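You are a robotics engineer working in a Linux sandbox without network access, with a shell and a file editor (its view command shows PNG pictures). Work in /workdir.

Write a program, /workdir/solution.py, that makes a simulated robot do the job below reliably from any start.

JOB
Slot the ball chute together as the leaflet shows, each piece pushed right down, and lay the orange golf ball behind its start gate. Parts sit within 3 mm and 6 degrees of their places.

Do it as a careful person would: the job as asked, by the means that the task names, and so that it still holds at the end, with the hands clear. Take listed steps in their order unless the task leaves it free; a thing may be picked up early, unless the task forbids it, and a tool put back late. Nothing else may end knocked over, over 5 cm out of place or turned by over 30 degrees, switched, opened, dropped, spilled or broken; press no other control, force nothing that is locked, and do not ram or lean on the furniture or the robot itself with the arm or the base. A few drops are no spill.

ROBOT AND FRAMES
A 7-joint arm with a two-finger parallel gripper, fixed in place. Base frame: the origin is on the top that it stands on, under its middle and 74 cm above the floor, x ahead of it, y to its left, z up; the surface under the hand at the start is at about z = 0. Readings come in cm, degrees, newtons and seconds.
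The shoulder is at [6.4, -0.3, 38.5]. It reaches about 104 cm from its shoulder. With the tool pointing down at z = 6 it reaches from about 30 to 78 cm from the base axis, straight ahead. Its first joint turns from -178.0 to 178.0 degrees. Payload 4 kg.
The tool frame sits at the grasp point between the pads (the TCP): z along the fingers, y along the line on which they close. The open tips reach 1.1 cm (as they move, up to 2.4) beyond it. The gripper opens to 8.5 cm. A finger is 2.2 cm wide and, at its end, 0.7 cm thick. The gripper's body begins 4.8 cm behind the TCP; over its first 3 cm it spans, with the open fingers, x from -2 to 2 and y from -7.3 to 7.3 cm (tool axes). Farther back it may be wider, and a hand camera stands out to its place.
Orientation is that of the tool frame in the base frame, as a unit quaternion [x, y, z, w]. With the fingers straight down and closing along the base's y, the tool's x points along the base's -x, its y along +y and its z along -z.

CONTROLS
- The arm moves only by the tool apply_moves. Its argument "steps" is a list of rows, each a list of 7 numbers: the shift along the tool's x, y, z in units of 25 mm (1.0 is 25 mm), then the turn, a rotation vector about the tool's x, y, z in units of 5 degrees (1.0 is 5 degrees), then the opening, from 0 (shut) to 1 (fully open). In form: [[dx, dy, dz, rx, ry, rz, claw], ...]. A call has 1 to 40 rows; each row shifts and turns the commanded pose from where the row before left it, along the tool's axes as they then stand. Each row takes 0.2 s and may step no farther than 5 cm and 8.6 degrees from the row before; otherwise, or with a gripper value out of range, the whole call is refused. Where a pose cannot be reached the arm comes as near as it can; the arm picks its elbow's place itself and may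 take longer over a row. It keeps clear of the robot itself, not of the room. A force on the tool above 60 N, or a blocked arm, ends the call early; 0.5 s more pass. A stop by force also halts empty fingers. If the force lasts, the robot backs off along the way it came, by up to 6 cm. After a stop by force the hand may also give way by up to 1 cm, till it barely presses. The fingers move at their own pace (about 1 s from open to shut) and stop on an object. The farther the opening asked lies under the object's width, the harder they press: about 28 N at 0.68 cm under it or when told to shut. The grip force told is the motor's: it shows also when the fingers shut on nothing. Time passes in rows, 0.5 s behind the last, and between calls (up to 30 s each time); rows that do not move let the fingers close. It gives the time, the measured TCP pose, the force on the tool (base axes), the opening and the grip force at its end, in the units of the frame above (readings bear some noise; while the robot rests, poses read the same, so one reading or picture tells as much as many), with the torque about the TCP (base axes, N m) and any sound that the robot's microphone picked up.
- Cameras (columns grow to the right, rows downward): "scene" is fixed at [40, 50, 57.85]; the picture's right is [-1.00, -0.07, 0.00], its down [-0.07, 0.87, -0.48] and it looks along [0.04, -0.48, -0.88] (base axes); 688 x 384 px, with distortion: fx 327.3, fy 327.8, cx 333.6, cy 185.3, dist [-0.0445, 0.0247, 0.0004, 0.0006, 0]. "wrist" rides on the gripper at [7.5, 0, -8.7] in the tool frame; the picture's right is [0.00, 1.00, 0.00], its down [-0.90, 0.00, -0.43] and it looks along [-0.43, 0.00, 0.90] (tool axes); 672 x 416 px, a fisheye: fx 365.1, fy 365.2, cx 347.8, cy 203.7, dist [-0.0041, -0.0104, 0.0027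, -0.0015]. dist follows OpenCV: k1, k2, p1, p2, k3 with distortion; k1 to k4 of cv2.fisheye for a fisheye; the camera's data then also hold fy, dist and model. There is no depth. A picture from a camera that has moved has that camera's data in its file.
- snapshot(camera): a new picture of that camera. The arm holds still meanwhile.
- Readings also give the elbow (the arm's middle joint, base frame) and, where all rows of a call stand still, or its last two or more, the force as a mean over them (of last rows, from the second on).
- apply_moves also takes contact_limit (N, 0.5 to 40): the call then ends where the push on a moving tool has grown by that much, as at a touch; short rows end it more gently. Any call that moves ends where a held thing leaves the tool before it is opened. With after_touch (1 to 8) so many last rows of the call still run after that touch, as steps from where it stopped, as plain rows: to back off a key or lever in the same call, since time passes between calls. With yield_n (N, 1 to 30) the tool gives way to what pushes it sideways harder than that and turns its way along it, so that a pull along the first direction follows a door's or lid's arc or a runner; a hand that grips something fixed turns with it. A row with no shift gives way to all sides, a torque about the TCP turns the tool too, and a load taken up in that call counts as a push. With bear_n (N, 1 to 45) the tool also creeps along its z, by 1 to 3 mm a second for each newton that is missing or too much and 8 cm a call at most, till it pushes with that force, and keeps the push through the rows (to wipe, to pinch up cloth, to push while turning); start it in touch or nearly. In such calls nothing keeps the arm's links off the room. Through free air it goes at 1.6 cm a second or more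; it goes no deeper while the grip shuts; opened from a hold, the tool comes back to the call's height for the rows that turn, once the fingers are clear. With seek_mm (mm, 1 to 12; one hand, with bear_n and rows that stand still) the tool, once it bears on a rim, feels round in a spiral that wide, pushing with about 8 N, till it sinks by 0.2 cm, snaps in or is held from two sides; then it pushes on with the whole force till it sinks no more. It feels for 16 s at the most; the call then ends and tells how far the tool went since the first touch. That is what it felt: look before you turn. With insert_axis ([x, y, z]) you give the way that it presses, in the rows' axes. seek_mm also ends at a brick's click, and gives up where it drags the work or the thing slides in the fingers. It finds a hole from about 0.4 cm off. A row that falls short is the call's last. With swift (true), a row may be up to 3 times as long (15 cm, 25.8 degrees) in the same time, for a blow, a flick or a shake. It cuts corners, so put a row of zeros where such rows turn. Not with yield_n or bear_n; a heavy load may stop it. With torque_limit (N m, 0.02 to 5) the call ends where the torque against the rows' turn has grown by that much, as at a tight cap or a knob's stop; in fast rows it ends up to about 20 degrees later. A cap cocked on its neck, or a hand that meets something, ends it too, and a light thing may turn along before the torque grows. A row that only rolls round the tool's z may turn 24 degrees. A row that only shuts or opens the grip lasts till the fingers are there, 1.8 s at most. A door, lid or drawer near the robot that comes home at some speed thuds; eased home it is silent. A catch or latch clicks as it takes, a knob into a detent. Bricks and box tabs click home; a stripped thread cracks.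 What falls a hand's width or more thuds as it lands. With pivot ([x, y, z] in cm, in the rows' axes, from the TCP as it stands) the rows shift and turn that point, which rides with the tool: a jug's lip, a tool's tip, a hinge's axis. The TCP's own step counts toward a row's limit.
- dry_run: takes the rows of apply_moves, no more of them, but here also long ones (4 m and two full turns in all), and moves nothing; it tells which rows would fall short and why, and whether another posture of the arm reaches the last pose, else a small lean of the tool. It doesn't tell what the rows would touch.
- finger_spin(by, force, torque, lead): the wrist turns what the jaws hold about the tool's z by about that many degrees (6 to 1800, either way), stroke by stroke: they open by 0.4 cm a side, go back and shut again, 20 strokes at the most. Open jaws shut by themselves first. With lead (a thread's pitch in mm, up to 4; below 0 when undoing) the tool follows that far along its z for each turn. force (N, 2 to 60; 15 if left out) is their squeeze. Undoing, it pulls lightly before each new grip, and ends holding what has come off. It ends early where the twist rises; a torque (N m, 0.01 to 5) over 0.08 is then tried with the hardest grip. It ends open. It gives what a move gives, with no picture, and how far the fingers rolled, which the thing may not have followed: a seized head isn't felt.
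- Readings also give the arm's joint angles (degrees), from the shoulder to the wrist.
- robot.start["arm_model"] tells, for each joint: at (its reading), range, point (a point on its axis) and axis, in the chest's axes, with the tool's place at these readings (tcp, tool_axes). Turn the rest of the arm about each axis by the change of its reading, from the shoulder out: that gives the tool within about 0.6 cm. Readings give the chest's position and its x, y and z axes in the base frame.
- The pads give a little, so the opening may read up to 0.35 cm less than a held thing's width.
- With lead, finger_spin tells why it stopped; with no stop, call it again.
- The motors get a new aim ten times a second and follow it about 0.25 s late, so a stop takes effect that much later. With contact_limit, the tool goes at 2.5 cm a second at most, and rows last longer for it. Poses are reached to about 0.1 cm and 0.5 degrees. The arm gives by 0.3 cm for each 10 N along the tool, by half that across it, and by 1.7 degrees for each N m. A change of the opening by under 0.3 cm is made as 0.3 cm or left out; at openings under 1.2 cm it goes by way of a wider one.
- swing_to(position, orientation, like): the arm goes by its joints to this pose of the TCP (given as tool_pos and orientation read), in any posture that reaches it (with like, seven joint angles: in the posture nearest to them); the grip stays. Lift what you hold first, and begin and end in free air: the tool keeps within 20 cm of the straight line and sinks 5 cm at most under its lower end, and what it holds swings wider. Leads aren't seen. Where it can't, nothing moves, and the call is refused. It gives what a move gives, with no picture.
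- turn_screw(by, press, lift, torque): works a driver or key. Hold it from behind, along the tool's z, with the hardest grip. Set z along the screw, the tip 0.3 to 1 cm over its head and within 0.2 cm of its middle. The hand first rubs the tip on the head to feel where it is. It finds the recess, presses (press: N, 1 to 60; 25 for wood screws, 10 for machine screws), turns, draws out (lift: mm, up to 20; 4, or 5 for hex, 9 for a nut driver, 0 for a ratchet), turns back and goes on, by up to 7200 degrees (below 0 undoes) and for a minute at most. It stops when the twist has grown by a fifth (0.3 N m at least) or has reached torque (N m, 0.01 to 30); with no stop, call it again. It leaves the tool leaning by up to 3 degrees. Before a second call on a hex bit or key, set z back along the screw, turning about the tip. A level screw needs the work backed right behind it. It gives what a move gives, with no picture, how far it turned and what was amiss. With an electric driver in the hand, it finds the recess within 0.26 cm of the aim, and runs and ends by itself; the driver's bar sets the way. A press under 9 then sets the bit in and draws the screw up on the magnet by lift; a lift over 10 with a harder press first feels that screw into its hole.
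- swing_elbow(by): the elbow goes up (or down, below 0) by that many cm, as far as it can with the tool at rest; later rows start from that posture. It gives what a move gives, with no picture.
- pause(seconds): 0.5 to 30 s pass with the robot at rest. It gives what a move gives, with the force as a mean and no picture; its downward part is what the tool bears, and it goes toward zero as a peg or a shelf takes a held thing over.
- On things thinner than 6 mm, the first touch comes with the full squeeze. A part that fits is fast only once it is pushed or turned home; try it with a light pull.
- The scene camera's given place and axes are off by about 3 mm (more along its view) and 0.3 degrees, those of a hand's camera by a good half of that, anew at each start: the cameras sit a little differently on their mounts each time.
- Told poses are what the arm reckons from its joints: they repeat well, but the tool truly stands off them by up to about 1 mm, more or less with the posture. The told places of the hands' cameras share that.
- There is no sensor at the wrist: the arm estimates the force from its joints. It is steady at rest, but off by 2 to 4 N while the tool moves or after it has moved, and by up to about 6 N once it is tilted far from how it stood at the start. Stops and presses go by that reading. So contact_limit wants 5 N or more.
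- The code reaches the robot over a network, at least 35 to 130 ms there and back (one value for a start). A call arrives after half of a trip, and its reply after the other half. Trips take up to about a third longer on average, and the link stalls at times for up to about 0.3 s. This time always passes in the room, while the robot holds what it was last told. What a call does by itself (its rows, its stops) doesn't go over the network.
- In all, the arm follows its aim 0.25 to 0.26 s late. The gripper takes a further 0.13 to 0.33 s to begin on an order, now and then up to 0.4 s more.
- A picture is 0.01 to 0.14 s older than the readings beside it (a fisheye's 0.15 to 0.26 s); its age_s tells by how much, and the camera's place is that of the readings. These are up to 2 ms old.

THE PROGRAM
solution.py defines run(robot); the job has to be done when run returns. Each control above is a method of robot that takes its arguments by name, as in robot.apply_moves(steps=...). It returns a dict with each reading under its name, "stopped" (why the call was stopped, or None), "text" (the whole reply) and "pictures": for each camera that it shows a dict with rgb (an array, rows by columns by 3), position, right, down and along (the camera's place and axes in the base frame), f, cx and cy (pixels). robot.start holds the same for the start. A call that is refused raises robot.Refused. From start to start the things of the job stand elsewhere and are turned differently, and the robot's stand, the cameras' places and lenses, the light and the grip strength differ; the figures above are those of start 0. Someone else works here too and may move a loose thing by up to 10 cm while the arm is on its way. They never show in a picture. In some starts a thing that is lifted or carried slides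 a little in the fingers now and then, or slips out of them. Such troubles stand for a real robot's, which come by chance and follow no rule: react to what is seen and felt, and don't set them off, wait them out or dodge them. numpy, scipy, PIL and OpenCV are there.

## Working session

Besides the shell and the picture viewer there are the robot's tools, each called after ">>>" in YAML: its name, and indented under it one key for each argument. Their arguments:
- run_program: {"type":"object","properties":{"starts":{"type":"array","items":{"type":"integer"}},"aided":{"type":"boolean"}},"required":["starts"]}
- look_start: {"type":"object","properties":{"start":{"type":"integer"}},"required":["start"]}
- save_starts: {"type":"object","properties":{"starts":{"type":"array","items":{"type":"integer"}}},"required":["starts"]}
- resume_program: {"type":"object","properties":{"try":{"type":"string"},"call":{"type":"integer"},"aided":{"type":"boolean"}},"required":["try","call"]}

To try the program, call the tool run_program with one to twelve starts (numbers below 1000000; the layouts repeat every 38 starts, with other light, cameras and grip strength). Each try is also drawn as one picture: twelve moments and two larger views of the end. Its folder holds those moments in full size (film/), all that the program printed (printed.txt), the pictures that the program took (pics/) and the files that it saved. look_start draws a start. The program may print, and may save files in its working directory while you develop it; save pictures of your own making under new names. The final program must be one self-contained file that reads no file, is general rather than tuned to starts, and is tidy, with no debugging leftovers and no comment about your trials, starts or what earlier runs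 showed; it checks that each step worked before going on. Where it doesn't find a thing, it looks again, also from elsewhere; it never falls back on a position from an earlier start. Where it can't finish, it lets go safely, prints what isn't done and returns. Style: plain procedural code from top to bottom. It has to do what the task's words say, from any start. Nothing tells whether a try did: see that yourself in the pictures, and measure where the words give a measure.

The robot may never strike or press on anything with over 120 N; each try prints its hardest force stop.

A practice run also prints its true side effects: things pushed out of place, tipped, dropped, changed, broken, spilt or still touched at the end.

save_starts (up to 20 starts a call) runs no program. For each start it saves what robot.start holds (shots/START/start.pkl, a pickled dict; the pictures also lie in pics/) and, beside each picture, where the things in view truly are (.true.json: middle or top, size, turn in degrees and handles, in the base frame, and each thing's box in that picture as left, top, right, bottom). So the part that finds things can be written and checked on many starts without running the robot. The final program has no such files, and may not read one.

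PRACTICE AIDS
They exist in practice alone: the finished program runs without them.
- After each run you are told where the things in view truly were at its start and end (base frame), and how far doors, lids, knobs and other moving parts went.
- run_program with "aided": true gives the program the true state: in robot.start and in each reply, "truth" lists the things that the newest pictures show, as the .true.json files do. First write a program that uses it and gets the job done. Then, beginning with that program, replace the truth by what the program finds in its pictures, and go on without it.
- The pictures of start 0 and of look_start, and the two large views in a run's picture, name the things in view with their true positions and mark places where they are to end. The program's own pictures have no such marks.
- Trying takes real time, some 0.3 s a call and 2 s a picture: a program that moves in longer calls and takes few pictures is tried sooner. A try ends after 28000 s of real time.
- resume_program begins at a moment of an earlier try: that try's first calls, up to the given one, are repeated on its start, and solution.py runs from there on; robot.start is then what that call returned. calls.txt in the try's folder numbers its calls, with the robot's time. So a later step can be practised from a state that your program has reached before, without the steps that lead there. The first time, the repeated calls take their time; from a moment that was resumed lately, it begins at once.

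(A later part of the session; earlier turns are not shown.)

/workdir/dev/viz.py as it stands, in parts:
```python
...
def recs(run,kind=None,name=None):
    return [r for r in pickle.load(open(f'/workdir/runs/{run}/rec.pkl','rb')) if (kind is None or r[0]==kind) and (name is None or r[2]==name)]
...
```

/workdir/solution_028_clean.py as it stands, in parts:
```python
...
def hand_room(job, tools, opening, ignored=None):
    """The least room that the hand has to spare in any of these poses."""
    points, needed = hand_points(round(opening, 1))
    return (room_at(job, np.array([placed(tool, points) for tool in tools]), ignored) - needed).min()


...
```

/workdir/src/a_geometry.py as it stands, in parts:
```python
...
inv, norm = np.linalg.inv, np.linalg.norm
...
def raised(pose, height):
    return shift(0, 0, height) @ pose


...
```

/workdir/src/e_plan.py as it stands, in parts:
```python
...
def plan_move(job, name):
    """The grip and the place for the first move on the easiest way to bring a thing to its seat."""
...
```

```bash
cd /workdir && cat src/e_plan.py src/f_job.py
```

```text
# ---------------------------------------------------------------- choosing grips

APPROACH = 5.0
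PINCH_OPENING = 2.5

# Where the pads may pinch a piece's faces: x, y and the turn of the hand that suits the spot best.
PINCH_SPOTS = {"tall brace": [(0, 6.4, 0)], "short brace": [(0, 1.7, 0)], "gate": [(0, 3.6, 0)],
               "first side": [(-3.6, 7.58, -SLOPE)], "second side": [(-3.6, 7.58, -SLOPE)]}

# Where they may span a piece from edge to edge: x, y, the direction in which they close and the width there.
SIDE_SPANS = [(x, (13.17 - 0.728 * x) / 4.06, 80, (13.17 - 0.728 * x) / 2.06 + 0.3) for x in (1.5, 5.5, 8.5)]
SPAN_SPOTS = {"tall brace": [(0, 8.9, 0, 2.0), (3.9, 3.61, 90, 7.22), (-3.9, 3.61, 90, 7.22)],
              "short brace": [(0, 0.96, 90, 4.12), (3.7, 1.51, 90, 3.02), (-3.7, 1.51, 90, 3.02)],
              "gate": [(x, 3.62, 90, 4.36) for x in (0, 1.4, -1.4)],
              "bed": [(x, 0, 90, 4.5) for x in (6, 9, 13, 18)],
              "first side": SIDE_SPANS, "second side": SIDE_SPANS}


def make_grip(tool, width, pinch, cost):
    return {"tool": tool, "width": width, "pinch": pinch, "cost": cost,
            "open": PINCH_OPENING if pinch else min(width + 1.2, FULL_OPENING)}


def grips_of(name):
    """The ways to hold a thing, each with the tool's pose in the thing's own frame."""
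    if name == "ball":
        return [make_grip(DOWN @ shift(0, 0, -1.45), 2 * BALL_RADIUS, False, 0)]
    grips = []
    for (x, y, best), angle, flip in itertools.product(PINCH_SPOTS.get(name, ()), range(-90, 91, 10), (0, 180)):
        tool = shift(x, y, 0) @ turn(Z, best + angle) @ turn(X, 90) @ turn(Z, flip) @ shift(0, 0, -1.4)
        grips.append(make_grip(tool, CARD, True, abs(angle) / 30))
    pitches = (0, 20, -20, 35, -35, 45, -45, 55, -55)
    rolls = (0, 4, -4, 8, -8, 12, -12, 15, -15) if name == "bed" else (0,)
    for rank, (x, y, direction, width) in enumerate(SPAN_SPOTS[name]):
        for face, flip, pitch, roll, depth in itertools.product((0, 180), (0, 180), pitches, rolls, (0.25, 0.9, 1.4)):
            back = tip_reach(width) - (depth - 1.1 * abs(np.sin(np.radians(pitch)))) / np.cos(np.radians(pitch))
            spot = shift(x, y, 0) @ turn(Z, direction - 90 + flip)
            tool = spot @ turn(X, face + roll) @ turn(Y, pitch) @ shift(0, 0, -back)
            grips.append(make_grip(tool, width, False, 0.3 * rank + abs(roll) / 5 + 2 * (1.4 - depth)))
    return grips


def twins_of(name):
    """The turns after which a thing looks the same."""
    if name == "ball":
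        angles = itertools.product(range(0, 360, 45), (0, SLOPE, -SLOPE, 35, -35), (0, 15, -15))
        return [turn(Z, yaw) @ turn(Y, pitch) @ turn(X, roll) for yaw, pitch, roll in angles]
    return [np.eye(4), turn(Y, 180)] if name in ("tall brace", "short brace", "gate") else [np.eye(4)]


def goals_of(name):
    """The places in the chute at which to let a thing go, as (what carries it, its pose on that, the kind of place)."""
    seat = shift(-0.15, 0, 0.78) @ BALL_SEAT if name == "ball" else SEATS[name]
    return [("base", seat @ twin, "seat") for twin in twins_of(name)]


def slot_places(name):
    """The ways in which a piece can stand in the racks' slots: on an end or upright."""
    poses = []
    if "brace" in name:
        poses += [RACKED[name] @ twin for twin in twins_of(name)]
    if "side" in name:
        poses.append(RACKED[name] @ shift(0.6, 0.8, 0) @ turn(Z, 4.2))
    for angle, flip in itertools.product((0, 90, -90) if name == "gate" else (90, -90), (0, 180)):
        turned = turn(Y, flip) @ turn(Z, angle)
        x, y, _ = placed(turned, points_of(name)).T
        foot = x[y < y.min() + 1.7]
        if foot.min() < middle_of(name, turned)[0] < foot.max():
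            for slot_x, slot_y, length in RACK_SLOTS:
                play = (length - np.ptp(foot)) / 2 - 0.4
                for along in () if play < 0 else (0,) if play < 2 else (-play, 0, play):
                    poses.append(shift(slot_x, slot_y + along, SLOT_FLOOR) @ ACROSS
                                 @ shift(-(foot.min() + foot.max()) / 2, -y.min(), 0) @ turned)
    return [("board", pose, "slot") for pose in poses]


def flat_places(name):
    """The ways in which a piece can lie on the battens, on a rack or on the base."""
    if name == "bed" or "side" in name:
        spots, yaws = [("board", 21.5, 0.5, 2.0), ("board", -21, 0, 2.6), ("board", -5, -10, 2.2)], range(0, 360, 90)
    else:
        spots, yaws = [("base", 3, 0, 0), ("board", -5, -9, 2.2), ("board", -21, -6, 2.6)], range(0, 360, 45)
    centred = shift(*-SHAPES[name]["middle"])
    return [(carrier, shift(x, y, z + CARD / 2) @ turn(Z, yaw) @ turn(X, face) @ centred, "flat")
            for (carrier, x, y, z), yaw, face in itertools.product(spots, yaws, (0, 180))]


def stopovers_of(job, name):
    """The free places where a piece can be put down to be gripped anew."""
    free = []
    for carrier, pose, kind in [] if name == "ball" else slot_places(name) + flat_places(name):
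        points = placed(job["poses"][carrier] @ pose, points_of(name))
        others = [other for other in job["poses"] if other not in (name, carrier, "board")]
        if all(distance_to(other, job["poses"][other], points).min() > 0.4 for other in others):
            free.append((carrier, pose, kind))
    return free


def grip_cost(job, name, pose, grip):
    """How good a grip is for taking a thing from this pose or leaving it there; infinite if it won't do."""
    tool = pose @ grip["tool"]
    if tool[2, 2] > -0.4:
        return np.inf
    cost = strain(tool) + 2 * sum(norm(tool - failed) < 0.7 for failed in job["failed"])
    if cost == np.inf:
        return cost
    scene = {"poses": {**job["poses"], name: pose}}
    near = tool @ shift(0, 0, -APPROACH)
    if hand_room(scene, [tool], grip["open"]) < 0:
        return np.inf
    spare = 0.42 if name == "ball" else 0
    if hand_room(scene, [raised(tool, height) for height in (0, 2, 5)], grip["width"], name) < spare:
        return np.inf
    way = [tool @ shift(0, 0, -APPROACH / 2)] + [raised(near, height) for height in (0, 3, 7)]
    return cost if hand_room(scene, way, grip["open"]) >= 0 else np.inf


def plan_move(job, name):
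    """The grip and the place for the first move on the easiest way to bring a thing to its seat."""
    grips, goals = grips_of(name), goals_of(name)

    def costs_at(places):
        poses = [job["poses"][carrier] @ pose for carrier, pose, _ in places]
        return np.reshape([grip_cost(job, name, pose, grip) for pose in poses for grip in grips], (-1, len(grips)))

    if name == "ball":
        turned = [job["poses"][name] @ twin for twin in twins_of(name)]
        job["poses"][name] = min(turned, key=lambda pose: grip_cost(job, name, pose, grips[0]))
    effort = np.array([3 + grip["cost"] for grip in grips])
    taking = effort + [grip_cost(job, name, job["poses"][name], grip) for grip in grips]
    places, costs = goals, costs_at(goals)
    if name == "bed":
        level = raised(job["poses"]["base"] @ SEATS[name] @ turn(Y, -SLOPE), 4)
        costs += [strain(level @ grip["tool"]) for grip in grips]
    if (taking + costs).min() > 11:
        others = stopovers_of(job, name)
        places, costs = goals + others, np.vstack([costs, costs_at(others)])
    remaining = np.where(np.arange(len(places)) < len(goals), 0, np.inf)
    for _ in range(3):
        remaining = np.minimum(remaining, (costs + effort + (costs + remaining[:, None]).min(0)).min(1))
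    totals = taking + costs + remaining[:, None]
    if totals.min() == np.inf:
        raise LookupError(f"the hand can't get hold of the {name} where it lies")
    place, grip = np.unravel_index(totals.argmin(), totals.shape)
    return grips[grip], places[place]


# ---------------------------------------------------------------- looking

SURE = 0.55


def wrist_view(job):
    job["reading"] = job["robot"].pause(seconds=0.5)
    picture = job["robot"].snapshot(camera="wrist")["pictures"]["wrist"]
    return make_view(picture, tool_pose(job), job["reading"]["opening"])


def views_from(job, tools):
    """Pictures, with the fingers out of the way, from those of the poses that the arm gets to."""
    views = []
    for tool in tools:
        try:
            travel(job, within_reach(tool))
        except RuntimeError:
            continue
        if job["opening"] < FULL_OPENING and not job["held"]:
            set_fingers(job, FULL_OPENING)
        views.append(wrist_view(job))
        trust_reading(job, 0.2)
    if not views:
        raise RuntimeError("the arm can't get there to look")
    return views


def look_at(job, point, facing, height, spacing):
    """Two pictures from either side over a point and a slanting one; the camera faces along the given line."""
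    tools = [shift(point[0], point[1], height) @ turn(Z, heading(facing) + flip) @ DOWN for flip in (0, 180)]
    tool = min(tools, key=lambda pose: abs(wrist_of(pose)[2]))
    slanting = min(tool @ shift(9, 0, 1) @ turn(Y, -20), tool @ shift(-12, 0, 1) @ turn(Y, 30), key=strain)
    tools = sorted([tool @ shift(-1, y, 0) for y in (spacing, -spacing)], key=lambda pose: norm(pose - job["aim"]))
    clear = []
    for tool in (tools[0], slanting, tools[1]):
        higher = (within_reach(raised(tool, extra)) for extra in range(0, 20, 2))
        clear += itertools.islice((pose for pose in higher if hand_room(job, [pose], FULL_OPENING) > 0.9), 1)
    return views_from(job, clear)


def find_board(job):
    """Finds the work board in the first pictures, or else by looking round the table."""
    start = job["robot"].start
    views = [make_view(start["pictures"]["scene"]), make_view(start["pictures"]["wrist"], job["aim"], start["opening"])]
    rise(job, 32)
    for azimuth in (45, 0, 90, -45, -90, None):
        pose = find_level(job, views, "board", SHOULDER * (1, 1, 0), 90)
        if max(support(job, [view], "board", fit_pose(job, [view], "board", pose, LEVEL)) for view in views) > SURE:
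            job["poses"]["board"] = pose
            return
        if azimuth is not None:
            views = views_from(job, [turn(Z, azimuth) @ shift(52, 0, 38) @ DOWN])
            views.append(make_view(job["robot"].snapshot(camera="scene")["pictures"]["scene"]))
    raise RuntimeError("the work board is nowhere to be seen")


def survey(job):
    """Finds the board and the base, and measures the wrist camera's mounting error on them."""
    find_board(job)
    board = job["poses"]["board"]
    first = views_from(job, [board @ shift(0, 0, 32) @ turn(Z, -90) @ DOWN])
    board = job["poses"]["board"] = find_level(job, first, "board", board[:3, 3] * (1, 1, 0), 5)
    base = job["poses"]["base"] = find_level(job, first, "base", placed(board, (BOARD_TOP + BASE_THICKNESS) * Z), 25)
    job["poses"].update({name: board @ pose for name, pose in RACKED.items()})
    ways = ((-90, 25, 0, 20), (-90, -15, -20, 19), (0, 0, -25, 19), (45, 0, 20, 17))
    tools = [base @ turn(Z, yaw) @ turn(X, roll) @ turn(Y, -pitch) @ DOWN @ shift(0, 0, -distance)
             for yaw, roll, pitch, distance in ways]
    views = first + views_from(job, tools)
    calibrate_mount(job, views)
    job["bias"] = reading_bias(views)
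    job["aim"] = shift(*job["bias"]) @ job["aim"]
    job["poses"].update({name: job["poses"]["board"] @ pose for name, pose in RACKED.items()})
    job["poses"]["ball"] = find_ball(job, views, board[:3, 3])
    if support(job, views, "base", job["poses"]["base"]) < SURE:
        find_carriers_again(job)


def follow(job, carrier, pose):
    """Notes a new pose of the board or the base; the things that it carries go along."""
    change = pose @ inv(job["poses"][carrier])
    for name in ["base"] + job["done"] if carrier == "base" else job["poses"]:
        job["poses"][name] = change @ job["poses"][name]


def find_carriers_again(job):
    """Searches anew for the board and the base, in case they have been moved."""
    views = look_at(job, job["poses"]["base"][:3, 3], job["poses"]["board"][:3, 1], 30, 8)
    for carrier in ("board", "base"):
        old = job["poses"][carrier]
        old_support = support(job, views, carrier, old)
        new = find_level({**job, "poses": {"board": job["poses"]["board"]}}, views, carrier, old[:3, 3], 20)
        follow(job, carrier, new)
        if apart(carrier, old, new) < 0.3 or support(job, views, carrier, new) < max(old_support, SURE):
            follow(job, carrier, old)


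def check_carrier(job, views, carrier):
    """Measures the board or the base anew if enough of it shows. False if there is no sign of it where it was."""
    pose = fit_pose(job, views, carrier, job["poses"][carrier], SLIDING)
    found = edges_found(job, views, carrier, pose)
    if sum(found) > max(40, SURE * len(found)):
        follow(job, carrier, pose)
        return True
    return any(support(job, views, name, fit_pose(job, views, name, job["poses"][name], SLIDING, radii=(3, 2))) > SURE
               for name in [carrier] + job["done"])


def nearest_seat(job, name, pose):
    seats = [job["poses"]["base"] @ SEATS[name] @ twin for twin in twins_of(name)]
    return min(seats, key=lambda seat: norm(turn_between(seat, pose)))


def is_seated(job, name, pose):
    """Whether a thing in this pose is right down in its place."""
    if name == "ball":
        return bool((abs((inv(job["poses"]["base"]) @ pose - BALL_SEAT)[:3, 3]) < (0.6, 0.6, 0.4)).all())
    seat = nearest_seat(job, name, pose)
    miss = middle_of(name, pose) - middle_of(name, seat)
    return norm(miss) < 0.35 and abs(miss[2]) < 0.2 and norm(turn_between(seat, pose)) < 5.5


def inspect(job, name, guess):
    """Looks closely at where a thing should be, from more sides if it is astray; notes its pose if it is there."""
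    board, pose, views = job["poses"]["board"], guess, []
    lengthwise = name in ("bed", "first side", "second side") and abs(guess[:3, 0] @ board[:3, 1]) > 0.7
    for facing in (0, 1) if lengthwise else (1, 0):
        job["poses"][name], middle = pose, middle_of(name, pose)
        views = aligned(job, views + look_at(job, middle, board[:3, facing], 16, 11))
        at_chute = norm(middle[:2] - job["poses"]["base"][:2, 3]) < 10
        if at_chute:
            check_carrier(job, views, "base")
        del job["poses"][name]
        if name == "ball":
            pose = find_ball(job, views, middle) @ turn(Z, heading(board[:3, 0]))
        else:
            pose = measure_piece(job, views, name, [pose] + [nearest_seat(job, name, pose)] * int(at_chute))
        sureness = support(job, views, name, pose)
        found = sureness > (SURE if name == "ball" else SURE + 0.1)
        in_order = name == "ball" or is_seated(job, name, pose) or apart(name, pose, board @ RACKED[name]) < 0.5
        if found and in_order or sureness < SURE:
            break
    if found:
        job["poses"][name] = pose
    return found


def locate(job, name):
    """Finds a thing: where it was last, else round there, else anywhere on and beside the board."""
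    last = job["poses"].get(name)
    if last is not None and inspect(job, name, last):
        return
    find_carriers_again(job)
    board = job["poses"]["board"]
    centres = [placed(board, (x, y, 0)) for x, y in ((0, 0), (-20, 0), (20, 0), (0, -18), (-38, 0), (38, 0))]
    for centre in centres if last is None else [middle_of(name, last)] + centres:
        views = aligned(job, look_at(job, centre, board[:3, 1], 26, 11))
        pose = find_ball(job, views, centre) if name == "ball" else find_piece(job, views, name, centre)
        if support(job, views, name, pose) > SURE and inspect(job, name, pose):
            return
    raise LookupError(f"the {name} is nowhere to be seen")


def review(job):
    """Looks the chute over, and strikes off the steps whose pieces have plainly left their places."""
    base = job["poses"]["base"]
    views = aligned(job, look_at(job, placed(base, -3 * X), base[:3, 0], 20, 13))
    if not check_carrier(job, views, "base"):
        find_carriers_again(job)
        return
    for name in list(job["done"]):
        found = edges_found(job, views, name, fit_pose(job, views, name, job["poses"][name], SLIDING))
        if len(found) > 40 and np.mean(found) < 0.4:
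            job["done"].remove(name)


# ---------------------------------------------------------------- handling

# The heights over its seat at which a piece is lined up anew, each just before it meets a slot.
LINE_UPS = {"tall brace": (1.45,), "short brace": (1.45,), "first side": (7.7, 4.0), "second side": (7.7, 4.0),
            "gate": (3.3, 1.8), "ball": (2.5,)}

# The tries at one place: how far the aim is shifted across the slot and along it.
FEELING = [(0, 0), (0, 0), (0.07, 0.15), (-0.07, -0.15), (0.07, -0.15), (-0.07, 0.15), (0.14, 0), (-0.14, 0)]


def check_grip(job):
    """Takes a picture and measures from it how the held thing sits in the fingers."""
    view, held = wrist_view(job), job["held"]
    view["tool"] = view["camera"] @ inv(held["first view"]["camera"]) @ held["first view"]["tool"]
    pose = job["poses"].pop(held["name"])
    match = match_ball if held["name"] == "ball" else match_flutes if held["grip"]["pinch"] else match_outline
    place, sureness = match(job, view, held)
    if sureness > 0.35:
        held["place"], pose = place, view["tool"] @ place
    job["poses"][held["name"]] = pose
    return view


def close_fingers(job, name, grip):
    """Pinches faces with full force, but takes edges gently and by feel. True if the thing is between the pads."""
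    if grip["pinch"]:
        set_fingers(job, 0)
        return 0.25 < job["reading"]["opening"] < CARD + 0.25
    for squeeze in (0.7,) if name == "ball" else (0.55, 0.85, 1.15):
        set_fingers(job, grip["width"] - squeeze)
        if job["reading"]["opening"] > job["opening"] + 0.3:
            return job["reading"]["opening"] < grip["width"] + 0.6
    return False


def pick_up(job, name, grip):
    tool = job["poses"][name] @ grip["tool"]
    job["failed"].append(tool)
    job["opening"] = grip["open"]
    travel(job, tool @ shift(0, 0, -APPROACH))
    if not move(job, [tool], 0.5, contact_limit=10):
        raise RuntimeError("the fingers met something on the way to it")
    settle(job, tool, 2 * Z)
    if not close_fingers(job, name, grip):
        raise RuntimeError("the fingers did not close on it")
    job["failed"].pop()
    view = wrist_view(job)
    place = between_pads(name, grip, inv(view["tool"]) @ job["poses"][name])
    job["held"] = {"name": name, "grip": grip, "place": place, "first place": place, "first view": view,
                   "least opening": job["opening"] + 0.1}
    if not move(job, [within_reach(raised(job["aim"], 3))], 0.5, contact_limit=20):
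        raise RuntimeError("it is stuck")
    check_grip(job)


def line_ups(job, name, place):
    """The poses at which the held thing is lined up on its way down to a place."""
    carrier, pose, kind = place
    goal = job["poses"][carrier] @ pose
    if kind == "seat" and name == "bed":
        brace = job["poses"]["base"] @ SEATS["tall brace"]
        if norm(placed(brace, 10 * Y) - placed(job["poses"]["tall brace"], 10 * Y)) > 0.25:
            brace = job["poses"]["tall brace"]
        return [shift(*placed(brace, height * Y)) @ turn(Z, heading(goal[:3, 0])) for height in (11.3, 10.0)]
    return [raised(goal, height) for height in (LINE_UPS[name] if kind == "seat" else (2.0,))]


def lower_into(job, place, offset):
    """Lowers the held thing into a place, aside by the offset; True if it got right down."""
    held, (carrier, pose, kind) = job["held"], place
    name, goal = held["name"], job["poses"][carrier] @ pose
    for stage in line_ups(job, name, place):
        tool = shift(*offset) @ stage @ inv(held["place"])
        if not move(job, [raised(tool, max(job["aim"][2, 3] - tool[2, 3], 0)), tool], 0.5, contact_limit=12):
            return False
        settle(job, tool, held["place"][:3, 3])
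    if kind == "seat" and name == "bed":
        check_grip(job)
        if job["poses"][name][2, 3] - stage[2, 3] > 0.35:
            return False
    slotted = name not in ("bed", "ball") and kind != "flat"
    way = step_between(stage, raised(goal, 0.3 * slotted))
    tools = [shift(*offset) @ nudged(stage, share * way) @ inv(held["place"]) for share in (0.25, 0.5, 0.75, 1)]
    if kind == "seat" and name in SNUG:
        tools[-1] = shift(*SNUG[name] * goal[:3, 0]) @ tools[-1]
    if move(job, tools, 0.25, contact_limit=14) and slotted:
        for depth in (0.7, 1.0, 1.3):
            move(job, [raised(tools[-1], -depth)], 0.25)
            if job["reading"]["contact_force"][2] > 10:
                break
    if name != "ball":
        check_grip(job)
    return (middle_of(name, job["poses"][name]) - middle_of(name, goal))[2] < (0.3 if slotted else 0.6)


def release(job):
    grip, job["held"] = job["held"]["grip"], None
    move(job, [raised(job["aim"], max(0, tool_pose(job)[2, 3] - job["aim"][2, 3]))])
    set_fingers(job, min(grip["open"], grip["width"] + 1.1))
    move(job, [job["aim"] @ shift(0, 0, -APPROACH)], 1.0)


def put_down(job, place):
    """Carries the held thing to a place and lets go once it is down; feels round a little where it sticks."""
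    held, (carrier, pose, kind) = job["held"], place
    name, least_strain, located = held["name"], np.inf, carrier == "board"
    for across, along in FEELING:
        hover = line_ups(job, name, place)[0]
        through = unit(hover[:3, 0 if name in ("bed", "ball") or kind == "flat" else 2] * (1, 1, 0))
        tool = hover @ inv(held["place"])
        least_strain = min(least_strain, strain(tool))
        if strain(tool) > least_strain + 1.5:
            break
        # From a little aside the camera sees past the held thing.
        aside = shift(*np.copysign(2, tool[2, 1]) * tool[:3, 1] + 3 * Z) @ tool
        travel(job, within_reach(aside if way_is_clear(job, [aside]) else raised(aside, 2)))
        if not check_carrier(job, [check_grip(job)], carrier) and not located:
            find_carriers_again(job)
            located = True
        elif lower_into(job, place, across * (2 if name == "bed" else 1) * through + along * np.cross(Z, through)):
            release(job)
            return
    job["failed"].append(job["poses"][carrier] @ pose @ held["grip"]["tool"])
    raise RuntimeError("it would not go down into its place")


def let_go(job):
    """Frees the hand after a setback: what it holds goes back to its rack, or is set down where it is."""
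    if job["held"]:
        name, grip = job["held"]["name"], {**job["held"]["grip"], "tool": inv(job["held"]["place"])}
        places = stopovers_of(job, name)
        costs = [grip_cost(job, name, job["poses"][carrier] @ pose, grip) for carrier, pose, _ in places]
        if min(costs, default=np.inf) < np.inf:
            with contextlib.suppress(RuntimeError):
                put_down(job, places[np.argmin(costs)])
    if job["held"]:
        with contextlib.suppress(RuntimeError):
            name = job["held"]["name"]
            height = placed(job["poses"][name], points_of(name))[:, 2].min() - BOARD_TOP
            move(job, [raised(job["aim"], -height)], 0.3, contact_limit=6)
            release(job)
    if job["opening"] < FULL_OPENING:
        set_fingers(job, min(job["reading"]["opening"] + 1.2, FULL_OPENING))
        move(job, [job["aim"] @ shift(0, 0, -APPROACH)], 1.0)


def assemble(job):
    """Takes the steps in the leaflet's order. A step is done only when its thing is seen to sit in its place."""
    upset = False
    for _ in range(36):
        if len(job["done"]) == len(STEPS):
            return
        name = next(name for name in STEPS if name not in job["done"])
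        try:
            locate(job, name)
            if upset and job["done"]:
                review(job)
            upset = False
            if is_seated(job, name, job["poses"][name]):
                job["done"].append(name)
            elif all(earlier in job["done"] for earlier in STEPS[:STEPS.index(name)]):
                grip, place = plan_move(job, name)
                pick_up(job, name, grip)
                put_down(job, place)
        except (RuntimeError, job["robot"].Refused) as setback:
            print(f"{name}: {setback}")
            upset = True
            let_go(job)


def run(robot):
    job = {"robot": robot, "reading": robot.start, "opening": FULL_OPENING, "mount": np.eye(4), "bias": np.zeros(3),
           "poses": {}, "done": [], "failed": [], "held": None}
    job["aim"] = tool_pose(job)
    try:
        survey(job)
        assemble(job)
    except (LookupError, RuntimeError, ValueError, robot.Refused) as reason:
        print(f"Stopped: {reason}.")
    with contextlib.suppress(robot.Refused):
        let_go(job)
        rise(job, 24)
    undone = [name for name in STEPS if name not in job["done"]]
    if undone:
        print(f"Not in place: {', '.join(undone)}.")
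    else:
        print("The chute is slotted together and the ball lies behind its gate.")
```

```bash
cd /workdir && cat src/a_geometry.py src/d_motion.py; cat t15.py; cat t16.py; diff -r src src_028
```

```text
"""Slots the ball chute together and lays the golf ball behind its start gate.

Lengths are in cm and angles in degrees. A pose is a 4 x 4 matrix in the robot's base frame.
"""
import contextlib
import functools
import itertools

import cv2
import numpy as np
from scipy.spatial.transform import Rotation

inv, norm = np.linalg.inv, np.linalg.norm
X, Y, Z = np.eye(3)


# ---------------------------------------------------------------- poses

def shift(x, y, z):
    pose = np.eye(4)
    pose[:3, 3] = x, y, z
    return pose


def turn(axis, degrees):
    pose = np.eye(4)
    pose[:3, :3] = Rotation.from_rotvec(np.radians(degrees) * np.asarray(axis, float)).as_matrix()
    return pose


def raised(pose, height):
    return shift(0, 0, height) @ pose


def turned_about(pose, point, axis, degrees):
    return shift(*point) @ turn(axis, degrees) @ shift(*-point) @ pose


def placed(pose, points):
    return np.asarray(points, float) @ pose[:3, :3].T + pose[:3, 3]


def turn_between(first, second):
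    """The rotation vector, in base axes, that leads from the first pose to the second."""
    return np.degrees(Rotation.from_matrix(second[:3, :3] @ first[:3, :3].T).as_rotvec())


def step_between(first, second):
    return np.append(second[:3, 3] - first[:3, 3], turn_between(first, second))


def nudged(pose, step):
    """The pose after a step: a shift and a rotation vector, both in base axes."""
    return shift(*step[:3]) @ turned_about(pose, pose[:3, 3], step[3:], 1)


def unit(vectors):
    return vectors / (norm(vectors, axis=-1, keepdims=True) + 1e-12)


def heading(vector):
    return np.degrees(np.arctan2(vector[1], vector[0]))


def wrapped(degrees):
    return (degrees + 180) % 360 - 180


# ---------------------------------------------------------------- the kit's shapes

CELL = 0.05


def rectangle(x, y, length, width):
    return [(x + i * length / 2, y + j * width / 2) for i, j in ((-1, -1), (1, -1), (1, 1), (-1, 1))]


def mirrored(half):
    return half + [(-x, y) for x, y in reversed(half)]


def slot(x, mouth_in, floor, mouth_out, way):
    """A chamfered slot at x, for an outline that runs along +x (way 1) or -x (way -1)."""
    lead = 0.4 * np.sign(floor - mouth_in)
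    return [(x - 0.53 * way, mouth_in), (x - 0.33 * way, mouth_in + lead), (x - 0.33 * way, floor),
            (x + 0.33 * way, floor), (x + 0.33 * way, mouth_out + lead), (x + 0.53 * way, mouth_out)]


def chevron(x):
    return [(x + 0.21, 0), (x - 1.52, 1.3), (x - 1.68, 1.1), (x - 0.21, 0), (x - 1.68, -1.1), (x - 1.52, -1.3)]


def ring_edges(ring, z, face, hole):
    """Short pieces of a ring's edges, each as its two ends and the normals of its face and wall."""
    ring = np.array([(x, y, z) for x, y in ring])
    if (cv2.contourArea(ring[:, :2].astype(np.float32), True) > 0) == hole:
        ring = ring[::-1]
    edges = []
    for a, b in zip(ring, np.roll(ring, -1, 0)):
        length, along = norm(b - a), unit(b - a)
        if length > 0.55:
            cuts = np.linspace(0.15, length - 0.15, int(np.ceil(length / 1.1)) + 1)
            edges += [(a + s * along, a + t * along, face * Z, np.cross(along, Z)) for s, t in zip(cuts, cuts[1:])]
    return edges


def make_shape(slabs, marks=()):
    """A shape of slabs (rings, low z, high z), outline first; marks are printed on the first slab."""
    edges, fields = [], []
    for rings, low, high in slabs:
        corner = np.min(rings[0], 0) - 2
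        inside = np.zeros(((np.max(rings[0], 0) + 2 - corner) / CELL).astype(int)[::-1], np.uint8)
        for k, ring in enumerate(rings):
            edges += ring_edges(ring, high, 1, k > 0) + ring_edges(ring, low, -1, k > 0)
            cv2.fillPoly(inside, [np.round((np.array(ring) - corner) / CELL).astype(np.int32)], int(k == 0))
        field = cv2.distanceTransform(1 - inside, cv2.DIST_L2, 5) - cv2.distanceTransform(inside, cv2.DIST_L2, 5)
        fields.append((corner, (field + 0.5) * CELL, low, high))
    printed = [edge[:3] + (Z,) for ring in marks for edge in ring_edges(ring, slabs[0][2], 1, True)]
    return {"slabs": slabs, "fields": fields, "edges": np.array(edges + printed),
            "middle": np.append(np.min(slabs[0][0][0], 0) + np.max(slabs[0][0][0], 0), 0) / 2}


def field_at(corner, field, points):
    cell = np.clip(np.round((points[..., :2] - corner) / CELL).astype(int), 0, np.array(field.shape[::-1]) - 1)
    return field[cell[..., 1], cell[..., 0]]


def distance_to(name, pose, points):
    """How far points lie outside a thing (below 0: inside); exact only within 2 cm."""
    local = placed(inv(pose), points)
    if name == "ball":
        return norm(local, axis=-1) - BALL_RADIUS
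    nearest = np.inf
    for corner, field, low, high in SHAPES[name]["fields"]:
        across = np.maximum(low - local[..., 2], local[..., 2] - high)
        nearest = np.minimum(nearest, np.maximum(field_at(corner, field, local), across))
    return nearest


CARD = 0.6
SLOPE = 20.0
BALL_RADIUS = 2.135
SIDE_Y = 2.85
BOARD_TOP = 0.6
BASE_THICKNESS = 1.8

# Upright pieces have x across, y up and z through the card; the bed has x downhill from its hole.
TALL_BRACE = mirrored([(1.8, -1.1), (2.0, -0.7), (2.0, 0), (4.6, 0), (4.6, 7.22), *slot(SIDE_Y, 7.22, 3.62, 7.22, -1),
                       (1.0, 7.22), (1.0, 10.0), (0.8, 10.4)])
SHORT_BRACE = mirrored([(1.0, -1.1), (1.2, -0.7), (1.2, 0), (4.6, 0), (4.6, 3.02), *slot(SIDE_Y, 3.02, 1.52, 3.02, -1)])
GATE = mirrored([(3.2, 1.44), (3.2, 0.4), (3.4, 0), (4.6, 0), (4.6, 4.4), (3.4, 5.8)])
SIDE = [(-11, 0), *slot(-8.5, 0, 3.62, 0, 1), *slot(3, 0, 1.52, 0, 1), (11.5, 0), (11.5, 2.4),
        *slot(-0.78, 6.68, 5.63, 7.06, -1), (-11, 10.59)]
BED = [rectangle(9.45, 0, 23.7, 4.5), rectangle(0, 0, 0.95, 2.1)]

# The work board's rack slots: x, y and length.
RACK_SLOTS = [(-9, -9, 4.08), (-3, -9, 2.48), (3, -9, 9.28), (-18.5, 0, 22.6), (-23.5, 0, 22.6)]
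SLOT_RINGS = [rectangle(x, y, 0.68, length) for x, y, length in RACK_SLOTS]
SLOT_FLOOR = 1.0

SHAPES = {
    "board": make_shape([([rectangle(0, 0, 54, 30)], 0, BOARD_TOP),
                         ([rectangle(0, -9, 24, 10.4)] + SLOT_RINGS[:3], BOARD_TOP, 2.2),
                         ([rectangle(-21, 0, 10, 25)] + SLOT_RINGS[3:], BOARD_TOP, 2.6),
                         ([rectangle(21.5, -6, 7, 1.2)], BOARD_TOP, 2.0),
                         ([rectangle(21.5, 7, 7, 1.2)], BOARD_TOP, 2.0)]),
    "base": make_shape([([rectangle(0, 0, 27, 10.4), rectangle(-8.5, 0, 0.68, 4.08), rectangle(3, 0, 0.68, 2.48)],
                         -BASE_THICKNESS, 0)], [rectangle(12.4, 0, 0.8, 10.4)]),
    "bed": make_shape([(BED, -CARD / 2, CARD / 2)], [chevron(x) for x in (10.8, 14.63, 18.47)]),
    "tall brace": make_shape([([TALL_BRACE], -CARD / 2, CARD / 2)]),
    "short brace": make_shape([([SHORT_BRACE], -CARD / 2, CARD / 2)]),
    "first side": make_shape([([SIDE], -CARD / 2, CARD / 2)]),
    "second side": make_shape([([SIDE], -CARD / 2, CARD / 2)]),
    "gate": make_shape([([GATE], -CARD / 2, CARD / 2)]),
}


def middle_of(name, pose):
    return pose[:3, 3] if name == "ball" else placed(pose, SHAPES[name]["middle"])


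def points_of(name):
    if name == "ball":
        return BALL_RADIUS * unit(box_points(np.array([(-1, -1, -1), (1, 1, 1)]), 0.7))
    return SHAPES[name]["edges"][:, :2].reshape(-1, 3)


def apart(name, first, second):
    """The farthest that any point of a thing moves from the first pose to the second."""
    return norm(placed(first, points_of(name)) - placed(second, points_of(name)), axis=1).max()


ALONG = turn(X, 90)
ACROSS = turn(Z, -90) @ ALONG

# The ball tips the gate as far as the play in its slots allows. To take up some of that play, the sides are
# drawn lengthwise in opposite ways as they go home, and the gate is turned to match.
SNUG = {"first side": -0.15, "second side": 0.15}
GATE_SKEW = 1.7

# Where the leaflet puts the pieces, in its order, from the middle of the base's top (x toward the red line).
SEATS = {"tall brace": shift(-8.5, 0, 0) @ ACROSS,
         "short brace": shift(3, 0, 0) @ ACROSS,
         "bed": shift(-8.5, 0, 7.65) @ turn(Y, SLOPE),
         "first side": shift(0, SIDE_Y, 0) @ ALONG,
         "second side": shift(0, -SIDE_Y, 0) @ ALONG,
         "gate": shift(-0.78, 0, 4.2) @ turn(Z, GATE_SKEW) @ ACROSS}
BALL_SEAT = shift(-3.2, 0, 8.31)
STEPS = [*SEATS, "ball"]

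# How the work board's racks and battens hold the pieces.
RACKED = {"tall brace": shift(-9, -9, 2.2) @ ACROSS,
          "short brace": shift(-3, -9, 2.2) @ ACROSS,
          "bed": shift(21.5, 9.45, 2.3) @ turn(Z, -90),
          "first side": shift(-18.5, 0.25, 1.0) @ ACROSS,
          "second side": shift(-23.5, 0.25, 1.0) @ ACROSS,
          "gate": shift(3, -9, 1.0) @ ACROSS}


# ---------------------------------------------------------------- the hand's shape

FULL_OPENING = 8.53


def tip_reach(opening):
    """How far the finger tips stand beyond the TCP; they swing on a parallel linkage."""
    return np.sqrt(5.71 ** 2 - (opening / 2 - 0.49) ** 2) - 3.25


def finger_boxes(opening):
    """Pairs of opposite corners, in the tool frame, of boxes round the fingers."""
    y, tip = opening / 2, tip_reach(opening)
    boxes = np.array([[(-1.1, y, tip - 3.8), (1.1, y + 0.75, tip)],
                      [(-0.8, y, tip - 3.8), (0.8, y + 1.4, tip - 0.7)],
                      [(-1.5, y, tip - 5.6), (1.5, y + 2.9, tip - 3.7)],
                      [(-1.9, y + 0.3, -5.0), (1.9, y / 2 + 5.1, tip - 4.7)]])
    return np.concatenate([boxes, boxes * (1, -1, 1)])


# The palm, the wrist and the housings and cameras on it.
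BODY_BOXES = np.array([[(-2, -7.3, -9.5), (2, 7.3, -4.8)], [(-3.9, -3.9, -36), (3.9, 3.9, -9.3)],
                       [(-5.7, -2.2, -12.5), (-3, 2.2, -8)], [(4, -2, -12.5), (10.4, 2, -8.2)],
                       [(4, -4.6, -16.5), (8.5, 4.6, -13.5)]])


def box_points(box, spacing):
    ticks = [np.linspace(low, high, int(np.ceil(abs(high - low) / spacing)) + 1) for low, high in box.T]
    grid = np.stack(np.meshgrid(*ticks), -1).reshape(-1, 3)
    return grid[np.isclose(grid[:, None], box).any((1, 2))]


@functools.cache
def hand_points(opening):
    """Points on the hand in the tool frame, and the room that each should have; the tips may touch."""
    spacings = (0.6, 0.8, 1.2, 1.6) * 2
    points = np.vstack([box_points(*pair) for pair in zip(finger_boxes(opening), spacings)]
                       + [box_points(box, 2.2) for box in BODY_BOXES])
    return points, np.minimum(0.1 * (tip_reach(opening) - points[:, 2]) - 0.08, 1.0)


# ---------------------------------------------------------------- reach and room

SHOULDER = np.array([6.0, 0.0, 38.5])
UPPER_ARM, FOREARM, WRIST_TO_TCP = 42.1, 31.4, 30.95
SHORTEST_REACH, LONGEST_REACH = 28.0, 72.3
DOWN = turn(X, 180)


def wrist_of(tool):
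    """With the elbow up: the wrist's distance from the shoulder, its bend and its roll."""
    span = tool[:3, 3] - WRIST_TO_TCP * tool[:3, 2] - SHOULDER
    reach = norm(span)
    angle = np.arccos(np.clip((reach ** 2 + FOREARM ** 2 - UPPER_ARM ** 2) / (2 * reach * FOREARM), -1, 1))
    forearm = (np.cos(angle) * span / reach + np.sin(angle) * unit(span * span[2] - Z * reach ** 2)) @ tool[:3, :3]
    return reach, np.degrees(np.arccos(np.clip(forearm[2], -1, 1))), heading(forearm)


def lean_of(tool):
    """The rotation vector that takes the tool's z from straight down to where it points."""
    return unit(np.array([tool[1, 2], -tool[0, 2], 0])) * np.degrees(np.arccos(np.clip(-tool[2, 2], -1, 1)))


def strain(tool):
    """How awkward a pose is for the arm; infinite where it is out of reach."""
    lean = norm(lean_of(tool))
    reach, bend, roll = wrist_of(tool)
    if lean > 62 or not SHORTEST_REACH < reach < LONGEST_REACH or bend > 107 or abs(roll) > 168:
        return np.inf
    return (lean / 35) ** 2 + (roll / 150) ** 4 + max(25 - bend, bend - 95, 0) / 10 + max(34 - reach, 0) / 3


def within_reach(tool):
    """The pose, leaning and if need be shifted as far as the arm's length asks."""
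    outward = unit((tool[:3, 3] - SHOULDER) * (1, 1, 0)) * (1 if wrist_of(tool)[0] > SHORTEST_REACH else -1)
    for _ in range(120):
        if SHORTEST_REACH < wrist_of(tool)[0] < LONGEST_REACH:
            break
        if tool[:3, 2] @ outward < 0.6:
            tool = turned_about(tool, tool[:3, 3], np.cross(outward, Z), 1)
        else:
            tool = shift(*-outward) @ tool
    return tool


def room_at(job, points, ignored=None):
    """How far points are from the table, the known things, and the leaflet and the wall behind the board."""
    room = points[..., 2].copy()
    for name, pose in job["poses"].items():
        if name != ignored:
            near = points[..., 2] < placed(pose, points_of(name))[:, 2].max() + 3
            room[near] = np.minimum(room[near], distance_to(name, pose, points[near]))
        if name == "board":
            x, y, z = np.moveaxis(placed(inv(pose), points), -1, 0)
            room = np.min([room, np.max([15.5 + 0.3 * z - y, z - 27, abs(x) - 27], 0), 46 - y], 0)
    return room


def hand_room(job, tools, opening, ignored=None):
    """The least room that the hand has to spare in any of these poses."""
    points, needed = hand_points(round(opening, 1))
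    return (room_at(job, np.array([placed(tool, points) for tool in tools]), ignored) - needed).min()


# ---------------------------------------------------------------- moving

def tool_pose(job):
    pose = shift(*job["bias"] + job["reading"]["tool_pos"])
    pose[:3, :3] = Rotation.from_quat(job["reading"]["orientation"]).as_matrix()
    return pose


def rows_through(job, poses, step, spin):
    """Rows that lead from the commanded pose through these poses, none longer than step or spin."""
    rows, start = [], job["aim"]
    for end in poses:
        way, rotation = end[:3, 3] - start[:3, 3], turn_between(start, end)
        count = int(max(1, np.ceil(norm(way) / step), np.ceil(norm(rotation) / spin)))
        for k in range(count):
            axes = (turn(rotation, k / count) @ start)[:3, :3]
            rows.append([*(way @ axes / count / 2.5), *(rotation @ axes / count / 5), job["opening"] / FULL_OPENING])
        start = end
    return np.array(rows).tolist()


def move(job, poses, step=4.0, **limits):
    """Moves the tool through the poses. False if it was stopped on the way; raises if it lost what it held."""
    rows = rows_through(job, poses, step, min(8.0, 10 * step))
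    for first in range(0, len(rows), 40):
        job["reading"] = job["robot"].apply_moves(steps=rows[first:first + 40], **limits)
        if job["reading"]["stopped"]:
            break
    stopped, held = job["reading"]["stopped"], job["held"]
    job["aim"] = tool_pose(job) if stopped else poses[-1]
    if held:
        job["poses"][held["name"]] = tool_pose(job) @ held["place"]
        if "left the tool" in (stopped or "") or job["reading"]["opening"] < held["least opening"]:
            job["held"] = None
            raise RuntimeError("it slipped out of the fingers")
    return not stopped


def set_fingers(job, opening):
    job["opening"] = opening
    move(job, [job["aim"]] * 2)


def trust_reading(job, share):
    """Draws the reckoned aim, which drifts as the rows add up, toward the measured pose. For free air only."""
    job["aim"] = nudged(job["aim"], share * step_between(job["aim"], tool_pose(job)))


def settle(job, target, point):
    """Aims at the target anew until a point that rides with the tool is at its place; the height matters less."""
    for tolerance in np.linspace(0.02, 0.05, 7):
        miss = norm((placed(target, point) - placed(tool_pose(job), point)) * (1, 1, 0.3))
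        if miss < tolerance or norm(tool_pose(job) - target) > 0.8:
            break
        trust_reading(job, np.clip(4 * miss, 0.2, 0.8))
        move(job, [target])


def crossing(start, end, way_round):
    """Poses along a straight way from start to end; way_round adds whole turns about the vertical."""
    leans = np.array([lean_of(start), lean_of(end)])
    first, last = (heading((turn(lean, -1) @ pose)[:3, 0]) for lean, pose in zip(leans, (start, end)))
    swing = wrapped(last - first) + 360 * way_round
    count = int(max(norm(end[:3, 3] - start[:3, 3]) / 3, (abs(swing) + norm(leans[1] - leans[0])) / 7.5)) + 2
    return [within_reach(shift(*start[:3, 3] * (1 - s) + end[:3, 3] * s) @ turn((1 - s, s) @ leans, 1)
                         @ turn(Z, first + s * swing) @ DOWN) for s in np.linspace(0, 1, count)]


def way_is_clear(job, poses):
    held = job["held"]
    if not held:
        return hand_room(job, poses, FULL_OPENING) > 0.8
    load = np.array([placed(pose @ held["place"], points_of(held["name"])) for pose in poses])
    return min(hand_room(job, poses, job["opening"], held["name"]), room_at(job, load, held["name"]).min() - 1) > 0.8


def rise(job, height):
    """Lifts the hand to at least this height, slanting away from the robot's stand if that is in the way."""
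    for slant in (0, 0.7, 1.5):
        lift = height - job["aim"][2, 3]
        if lift < 0.5 or move(job, [within_reach(shift(slant * lift, 0, lift) @ job["aim"])], 2):
            return


def mend_posture(job):
    """Brings the elbow back up and the wrist the usual way round, high in the air, if the arm has wound itself up."""
    joints = job["reading"]["joint angles"]
    if joints[5] < 0 or abs(joints[4]) > 100 or abs(joints[2]) > 70:
        x, y, z = job["aim"][:3, 3]
        high = within_reach(raised(job["aim"], max(0, 34 - z)))
        _, bend, roll = wrist_of(high)
        if move(job, [high], 2):
            here = job["reading"]
            with contextlib.suppress(job["robot"].Refused):
                job["reading"] = job["robot"].swing_to(position=here["tool_pos"], orientation=here["orientation"],
                                                       like=[heading((x, y)), 30, 0, 80, 0, bend, roll])
                job["aim"] = tool_pose(job)


def travel(job, target):
    """Goes up as far as needed to pass everything, across, and down to the target."""
    mend_posture(job)
    start = job["aim"]

    def over(height, way_round):
        return crossing(raised(start, height - start[2, 3]), raised(target, height - target[2, 3]), way_round)

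    def worst_roll(way_round):
        rolls = [job["reading"]["joint angles"][6]] + [wrist_of(pose)[2] for pose in over(20, way_round)]
        return abs(np.unwrap(rolls, period=360)[-1])

    lowest = max(start[2, 3], target[2, 3])
    for way_round in sorted((0, -1, 1), key=worst_roll)[:2]:
        for height in np.arange(lowest, max(lowest + 1, 45), 2):
            way = over(height, way_round)
            if way_is_clear(job, way):
                break
        rows = rows_through(job, way[::1 + len(way) // 12] + [way[-1], target], 100, 180)
        if "would fall short" not in job["robot"].dry_run(steps=rows):
            if not move(job, way + [target]):
                raise RuntimeError("the arm was stopped on its way")
            return
    raise RuntimeError("the arm can't get there")


from dev.viz import *
for run in ['027_start113']+[r[5:] for r in sorted(glob.glob('runs/026_*'))]:
    j=recs(run,'plan','ball')[-1][3]
    g,p=plan_move(j,'ball'); B=j['poses']['base']
    e=lambda T:Rotation.from_matrix(T[:3,:3]).as_euler('ZYX',degrees=True).round()
    print(run,'take',e(inv(B)@j['poses']['ball']),'place',e(p[1]),np.array(wrist_of(j['poses']['ball']@g['tool'])).round(),np.array(wrist_of(B@p[1]@g['tool'])).round(),round(hand_room({'poses':{**j['poses'],'ball':B@p[1]}},[B@p[1]@g['tool']],g['open']),2))
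j=recs('018_start65','plan')[-1][3]; name='first side'; grips=grips_of(name)
places=goals_of(name)+stopovers_of(j,name)
C=np.array([[grip_cost(j,name,j['poses'][c]@p,g) for g in grips] for c,p,_ in places]); T=np.array([grip_cost(j,name,j['poses'][name],g) for g in grips])
print(j['poses']['board'][:2,3],[six(g['tool']).round(0) for g,t in zip(grips,T) if t<np.inf][:12])
for (c,p,k),row in zip(places,C): print(k,six(p).round(0),(row<np.inf).sum(),((row+T)<np.inf).sum())
from dev.viz import *
import os
first=False
for f in sorted(sum([glob.glob('runs/%s_*/rec.pkl'%p) for p in sys.argv[1:]],[])):
    rec=[r for r in pickle.load(open(f,'rb')) if r[0]=='inspect']
    r=rec[-1]
    if r[2]!='ball' or 'gate' not in r[3]['poses'] or r[6][2,3]<9: continue
    j=r[3]; j['poses']['ball']=r[6]
    T={t['name']:t for t in (r[-1] or [])}
    if first and 'start gate' in T: print(T['start gate']); first=False
    views=aligned(j,[make_view(*v) for v in r[4]]); B=j['poses']['base']; g0=j['poses'].pop('gate')
    piv=placed(B,(-.78,0,5.64)); seat=nearest_seat(j,'gate',g0)
    g=best_fit(j,views,'gate',[turned_about(g0,piv,B[:3,1],a) for a in (3,4.5,6,7.5)],(.3,.3,.3,4,4,4))
    print(f[5:17],'before',turn_between(seat,g0)@B[:3,:3],'after',turn_between(seat,g)@B[:3,:3],'d',(middle_of('gate',g)-middle_of('gate',g0))@B[:3,:3],round(support(j,views,'gate',g),2),T.get('start gate',{}).get('tilt'))
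diff -r src/a_geometry.py src_028/a_geometry.py
196,200d195
< # The ball tips the gate as far as the play in its slots allows. To take up some of that play, the sides are
< # drawn lengthwise in opposite ways as they go home, and the gate is turned to match.
< SNUG = {"first side": -0.15, "second side": 0.15}
< GATE_SKEW = 1.7
< 
207c202
<          "gate": shift(-0.78, 0, 4.2) @ turn(Z, GATE_SKEW) @ ACROSS}
---
>          "gate": shift(-0.78, 0, 4.2) @ ACROSS}
diff -r src/e_plan.py src_028/e_plan.py
53c53
<     seat = shift(-0.15, 0, 0.78) @ BALL_SEAT if name == "ball" else SEATS[name]
---
>     seat = shift(-0.35, 0, 0.85) @ BALL_SEAT if name == "ball" else SEATS[name]
diff -r src/f_job.py src_028/f_job.py
260,261d259
<     if kind == "seat" and name in SNUG:
<         tools[-1] = shift(*SNUG[name] * goal[:3, 0]) @ tools[-1]
```

```bash
cd /workdir && cat dev/ed.py && sed -i 's/shift(-0.15, 0, 0.78) @ BALL_SEAT/shift(-0.35, 0, 0.85) @ BALL_SEAT/' src/e_plan.py && ./build.sh dev/trace.py && cat > t15b.py <<'EOF'
from dev.viz import *
for run in [r[5:] for r in sorted(glob.glob('runs/026_*')+glob.glob('runs/030_*'))]:
    try: j=recs(run,'plan','ball')[-1][3]
    except Exception as ex: print(run,ex); continue
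    g,p=plan_move(j,'ball'); B=j['poses']['base']
    e=lambda T:Rotation.from_matrix(T[:3,:3]).as_euler('ZYX',degrees=True).round()
    tool=B@p[1]@g['tool']; sc={'poses':{**j['poses'],'ball':B@p[1]}}
    print(run,'take',e(inv(B)@j['poses']['ball']),'place',e(p[1]),round(hand_room(sc,[tool],g['open']),2), round(hand_room(sc,[raised(tool,h) for h in (0,2,5)],g['width'],'ball'),2))
EOF
python t15b.py
```

```text
import re
def sub(f,a,b):
    p='/workdir/src/'+f+'.py'; s=open(p).read(); assert s.count(a)>=1,(f,a); open(p,'w').write(s.replace(a,b))
def func(f,name,text):
    """replace top-level function 'name' by text"""
    p='/workdir/src/'+f+'.py'; s=open(p).read(); i=s.index('def '+name+'(')
    m=re.search(r'\n\n\n',s[i:]); j=i+m.start() if m else len(s)-1
    s=s[:i]+text.strip('\n')+s[j:] if text.strip() else s[:i]+s[j+3:]
    open(p,'w').write(s)
1497 solution.py
026_start100 take [-45.00  -0.00  -0.00] place [ 0.00 20.00  0.00] 0.61 0.53
026_start101 take [-45.00 -20.00  -0.00] place [ 0.00 20.00  0.00] 0.55 0.54
026_start102 take [-45.00 -20.00  -0.00] place [ 0.00 20.00  0.00] 0.61 0.53
026_start103 take [-0.00 -0.00 -0.00] place [ 0.00 20.00  0.00] 0.61 0.53
026_start104 take [-45.00  -0.00  -0.00] place [ 0.00 20.00  0.00] 0.6 0.53
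026_start105 take [-45.00  -0.00   0.00] place [ 0.00 20.00  0.00] 0.58 0.48
026_start106 take [-45.00  -0.00  -0.00] place [ 0.00 20.00  0.00] 0.61 0.48
026_start107 take [-45.00   0.00  -0.00] place [ 0.00 20.00  0.00] 0.63 0.46
026_start108 take [-45.00  -0.00   0.00] place [ 0.00 20.00  0.00] 0.59 0.53
026_start109 take [-45.00  -0.00  -0.00] place [ 0.00 20.00  0.00] 0.63 0.52
026_start110 take [-45.00  -0.00  -0.00] place [ 0.00 20.00  0.00] 0.55 0.53
026_start111 take [-45.00 -20.00  -0.00] place [ 0.00 20.00  0.00] 0.63 0.55
030_start135 take [-45.00  -0.00  -0.00] place [ 0.00 20.00  0.00] 0.62 0.53
030_start136 take [-45.00  -0.00  -0.00] place [ 0.00 20.00  0.00] 0.57 0.58
030_start137 take [-45.00  -0.00  -0.00] place [ 0.00 20.00  0.00] 0.61 0.53
030_start138 take [-45.00  -0.00  -0.00] place [ 0.00 20.00  0.00] 0.55 0.53
030_start139 take [-45.00 -20.00  -0.00] place [ 0.00 20.00  0.00] 0.53 0.53
030_start140 take [-45.00 -20.00  -0.00] place [ 0.00 20.00  0.00] 0.56 0.48
```

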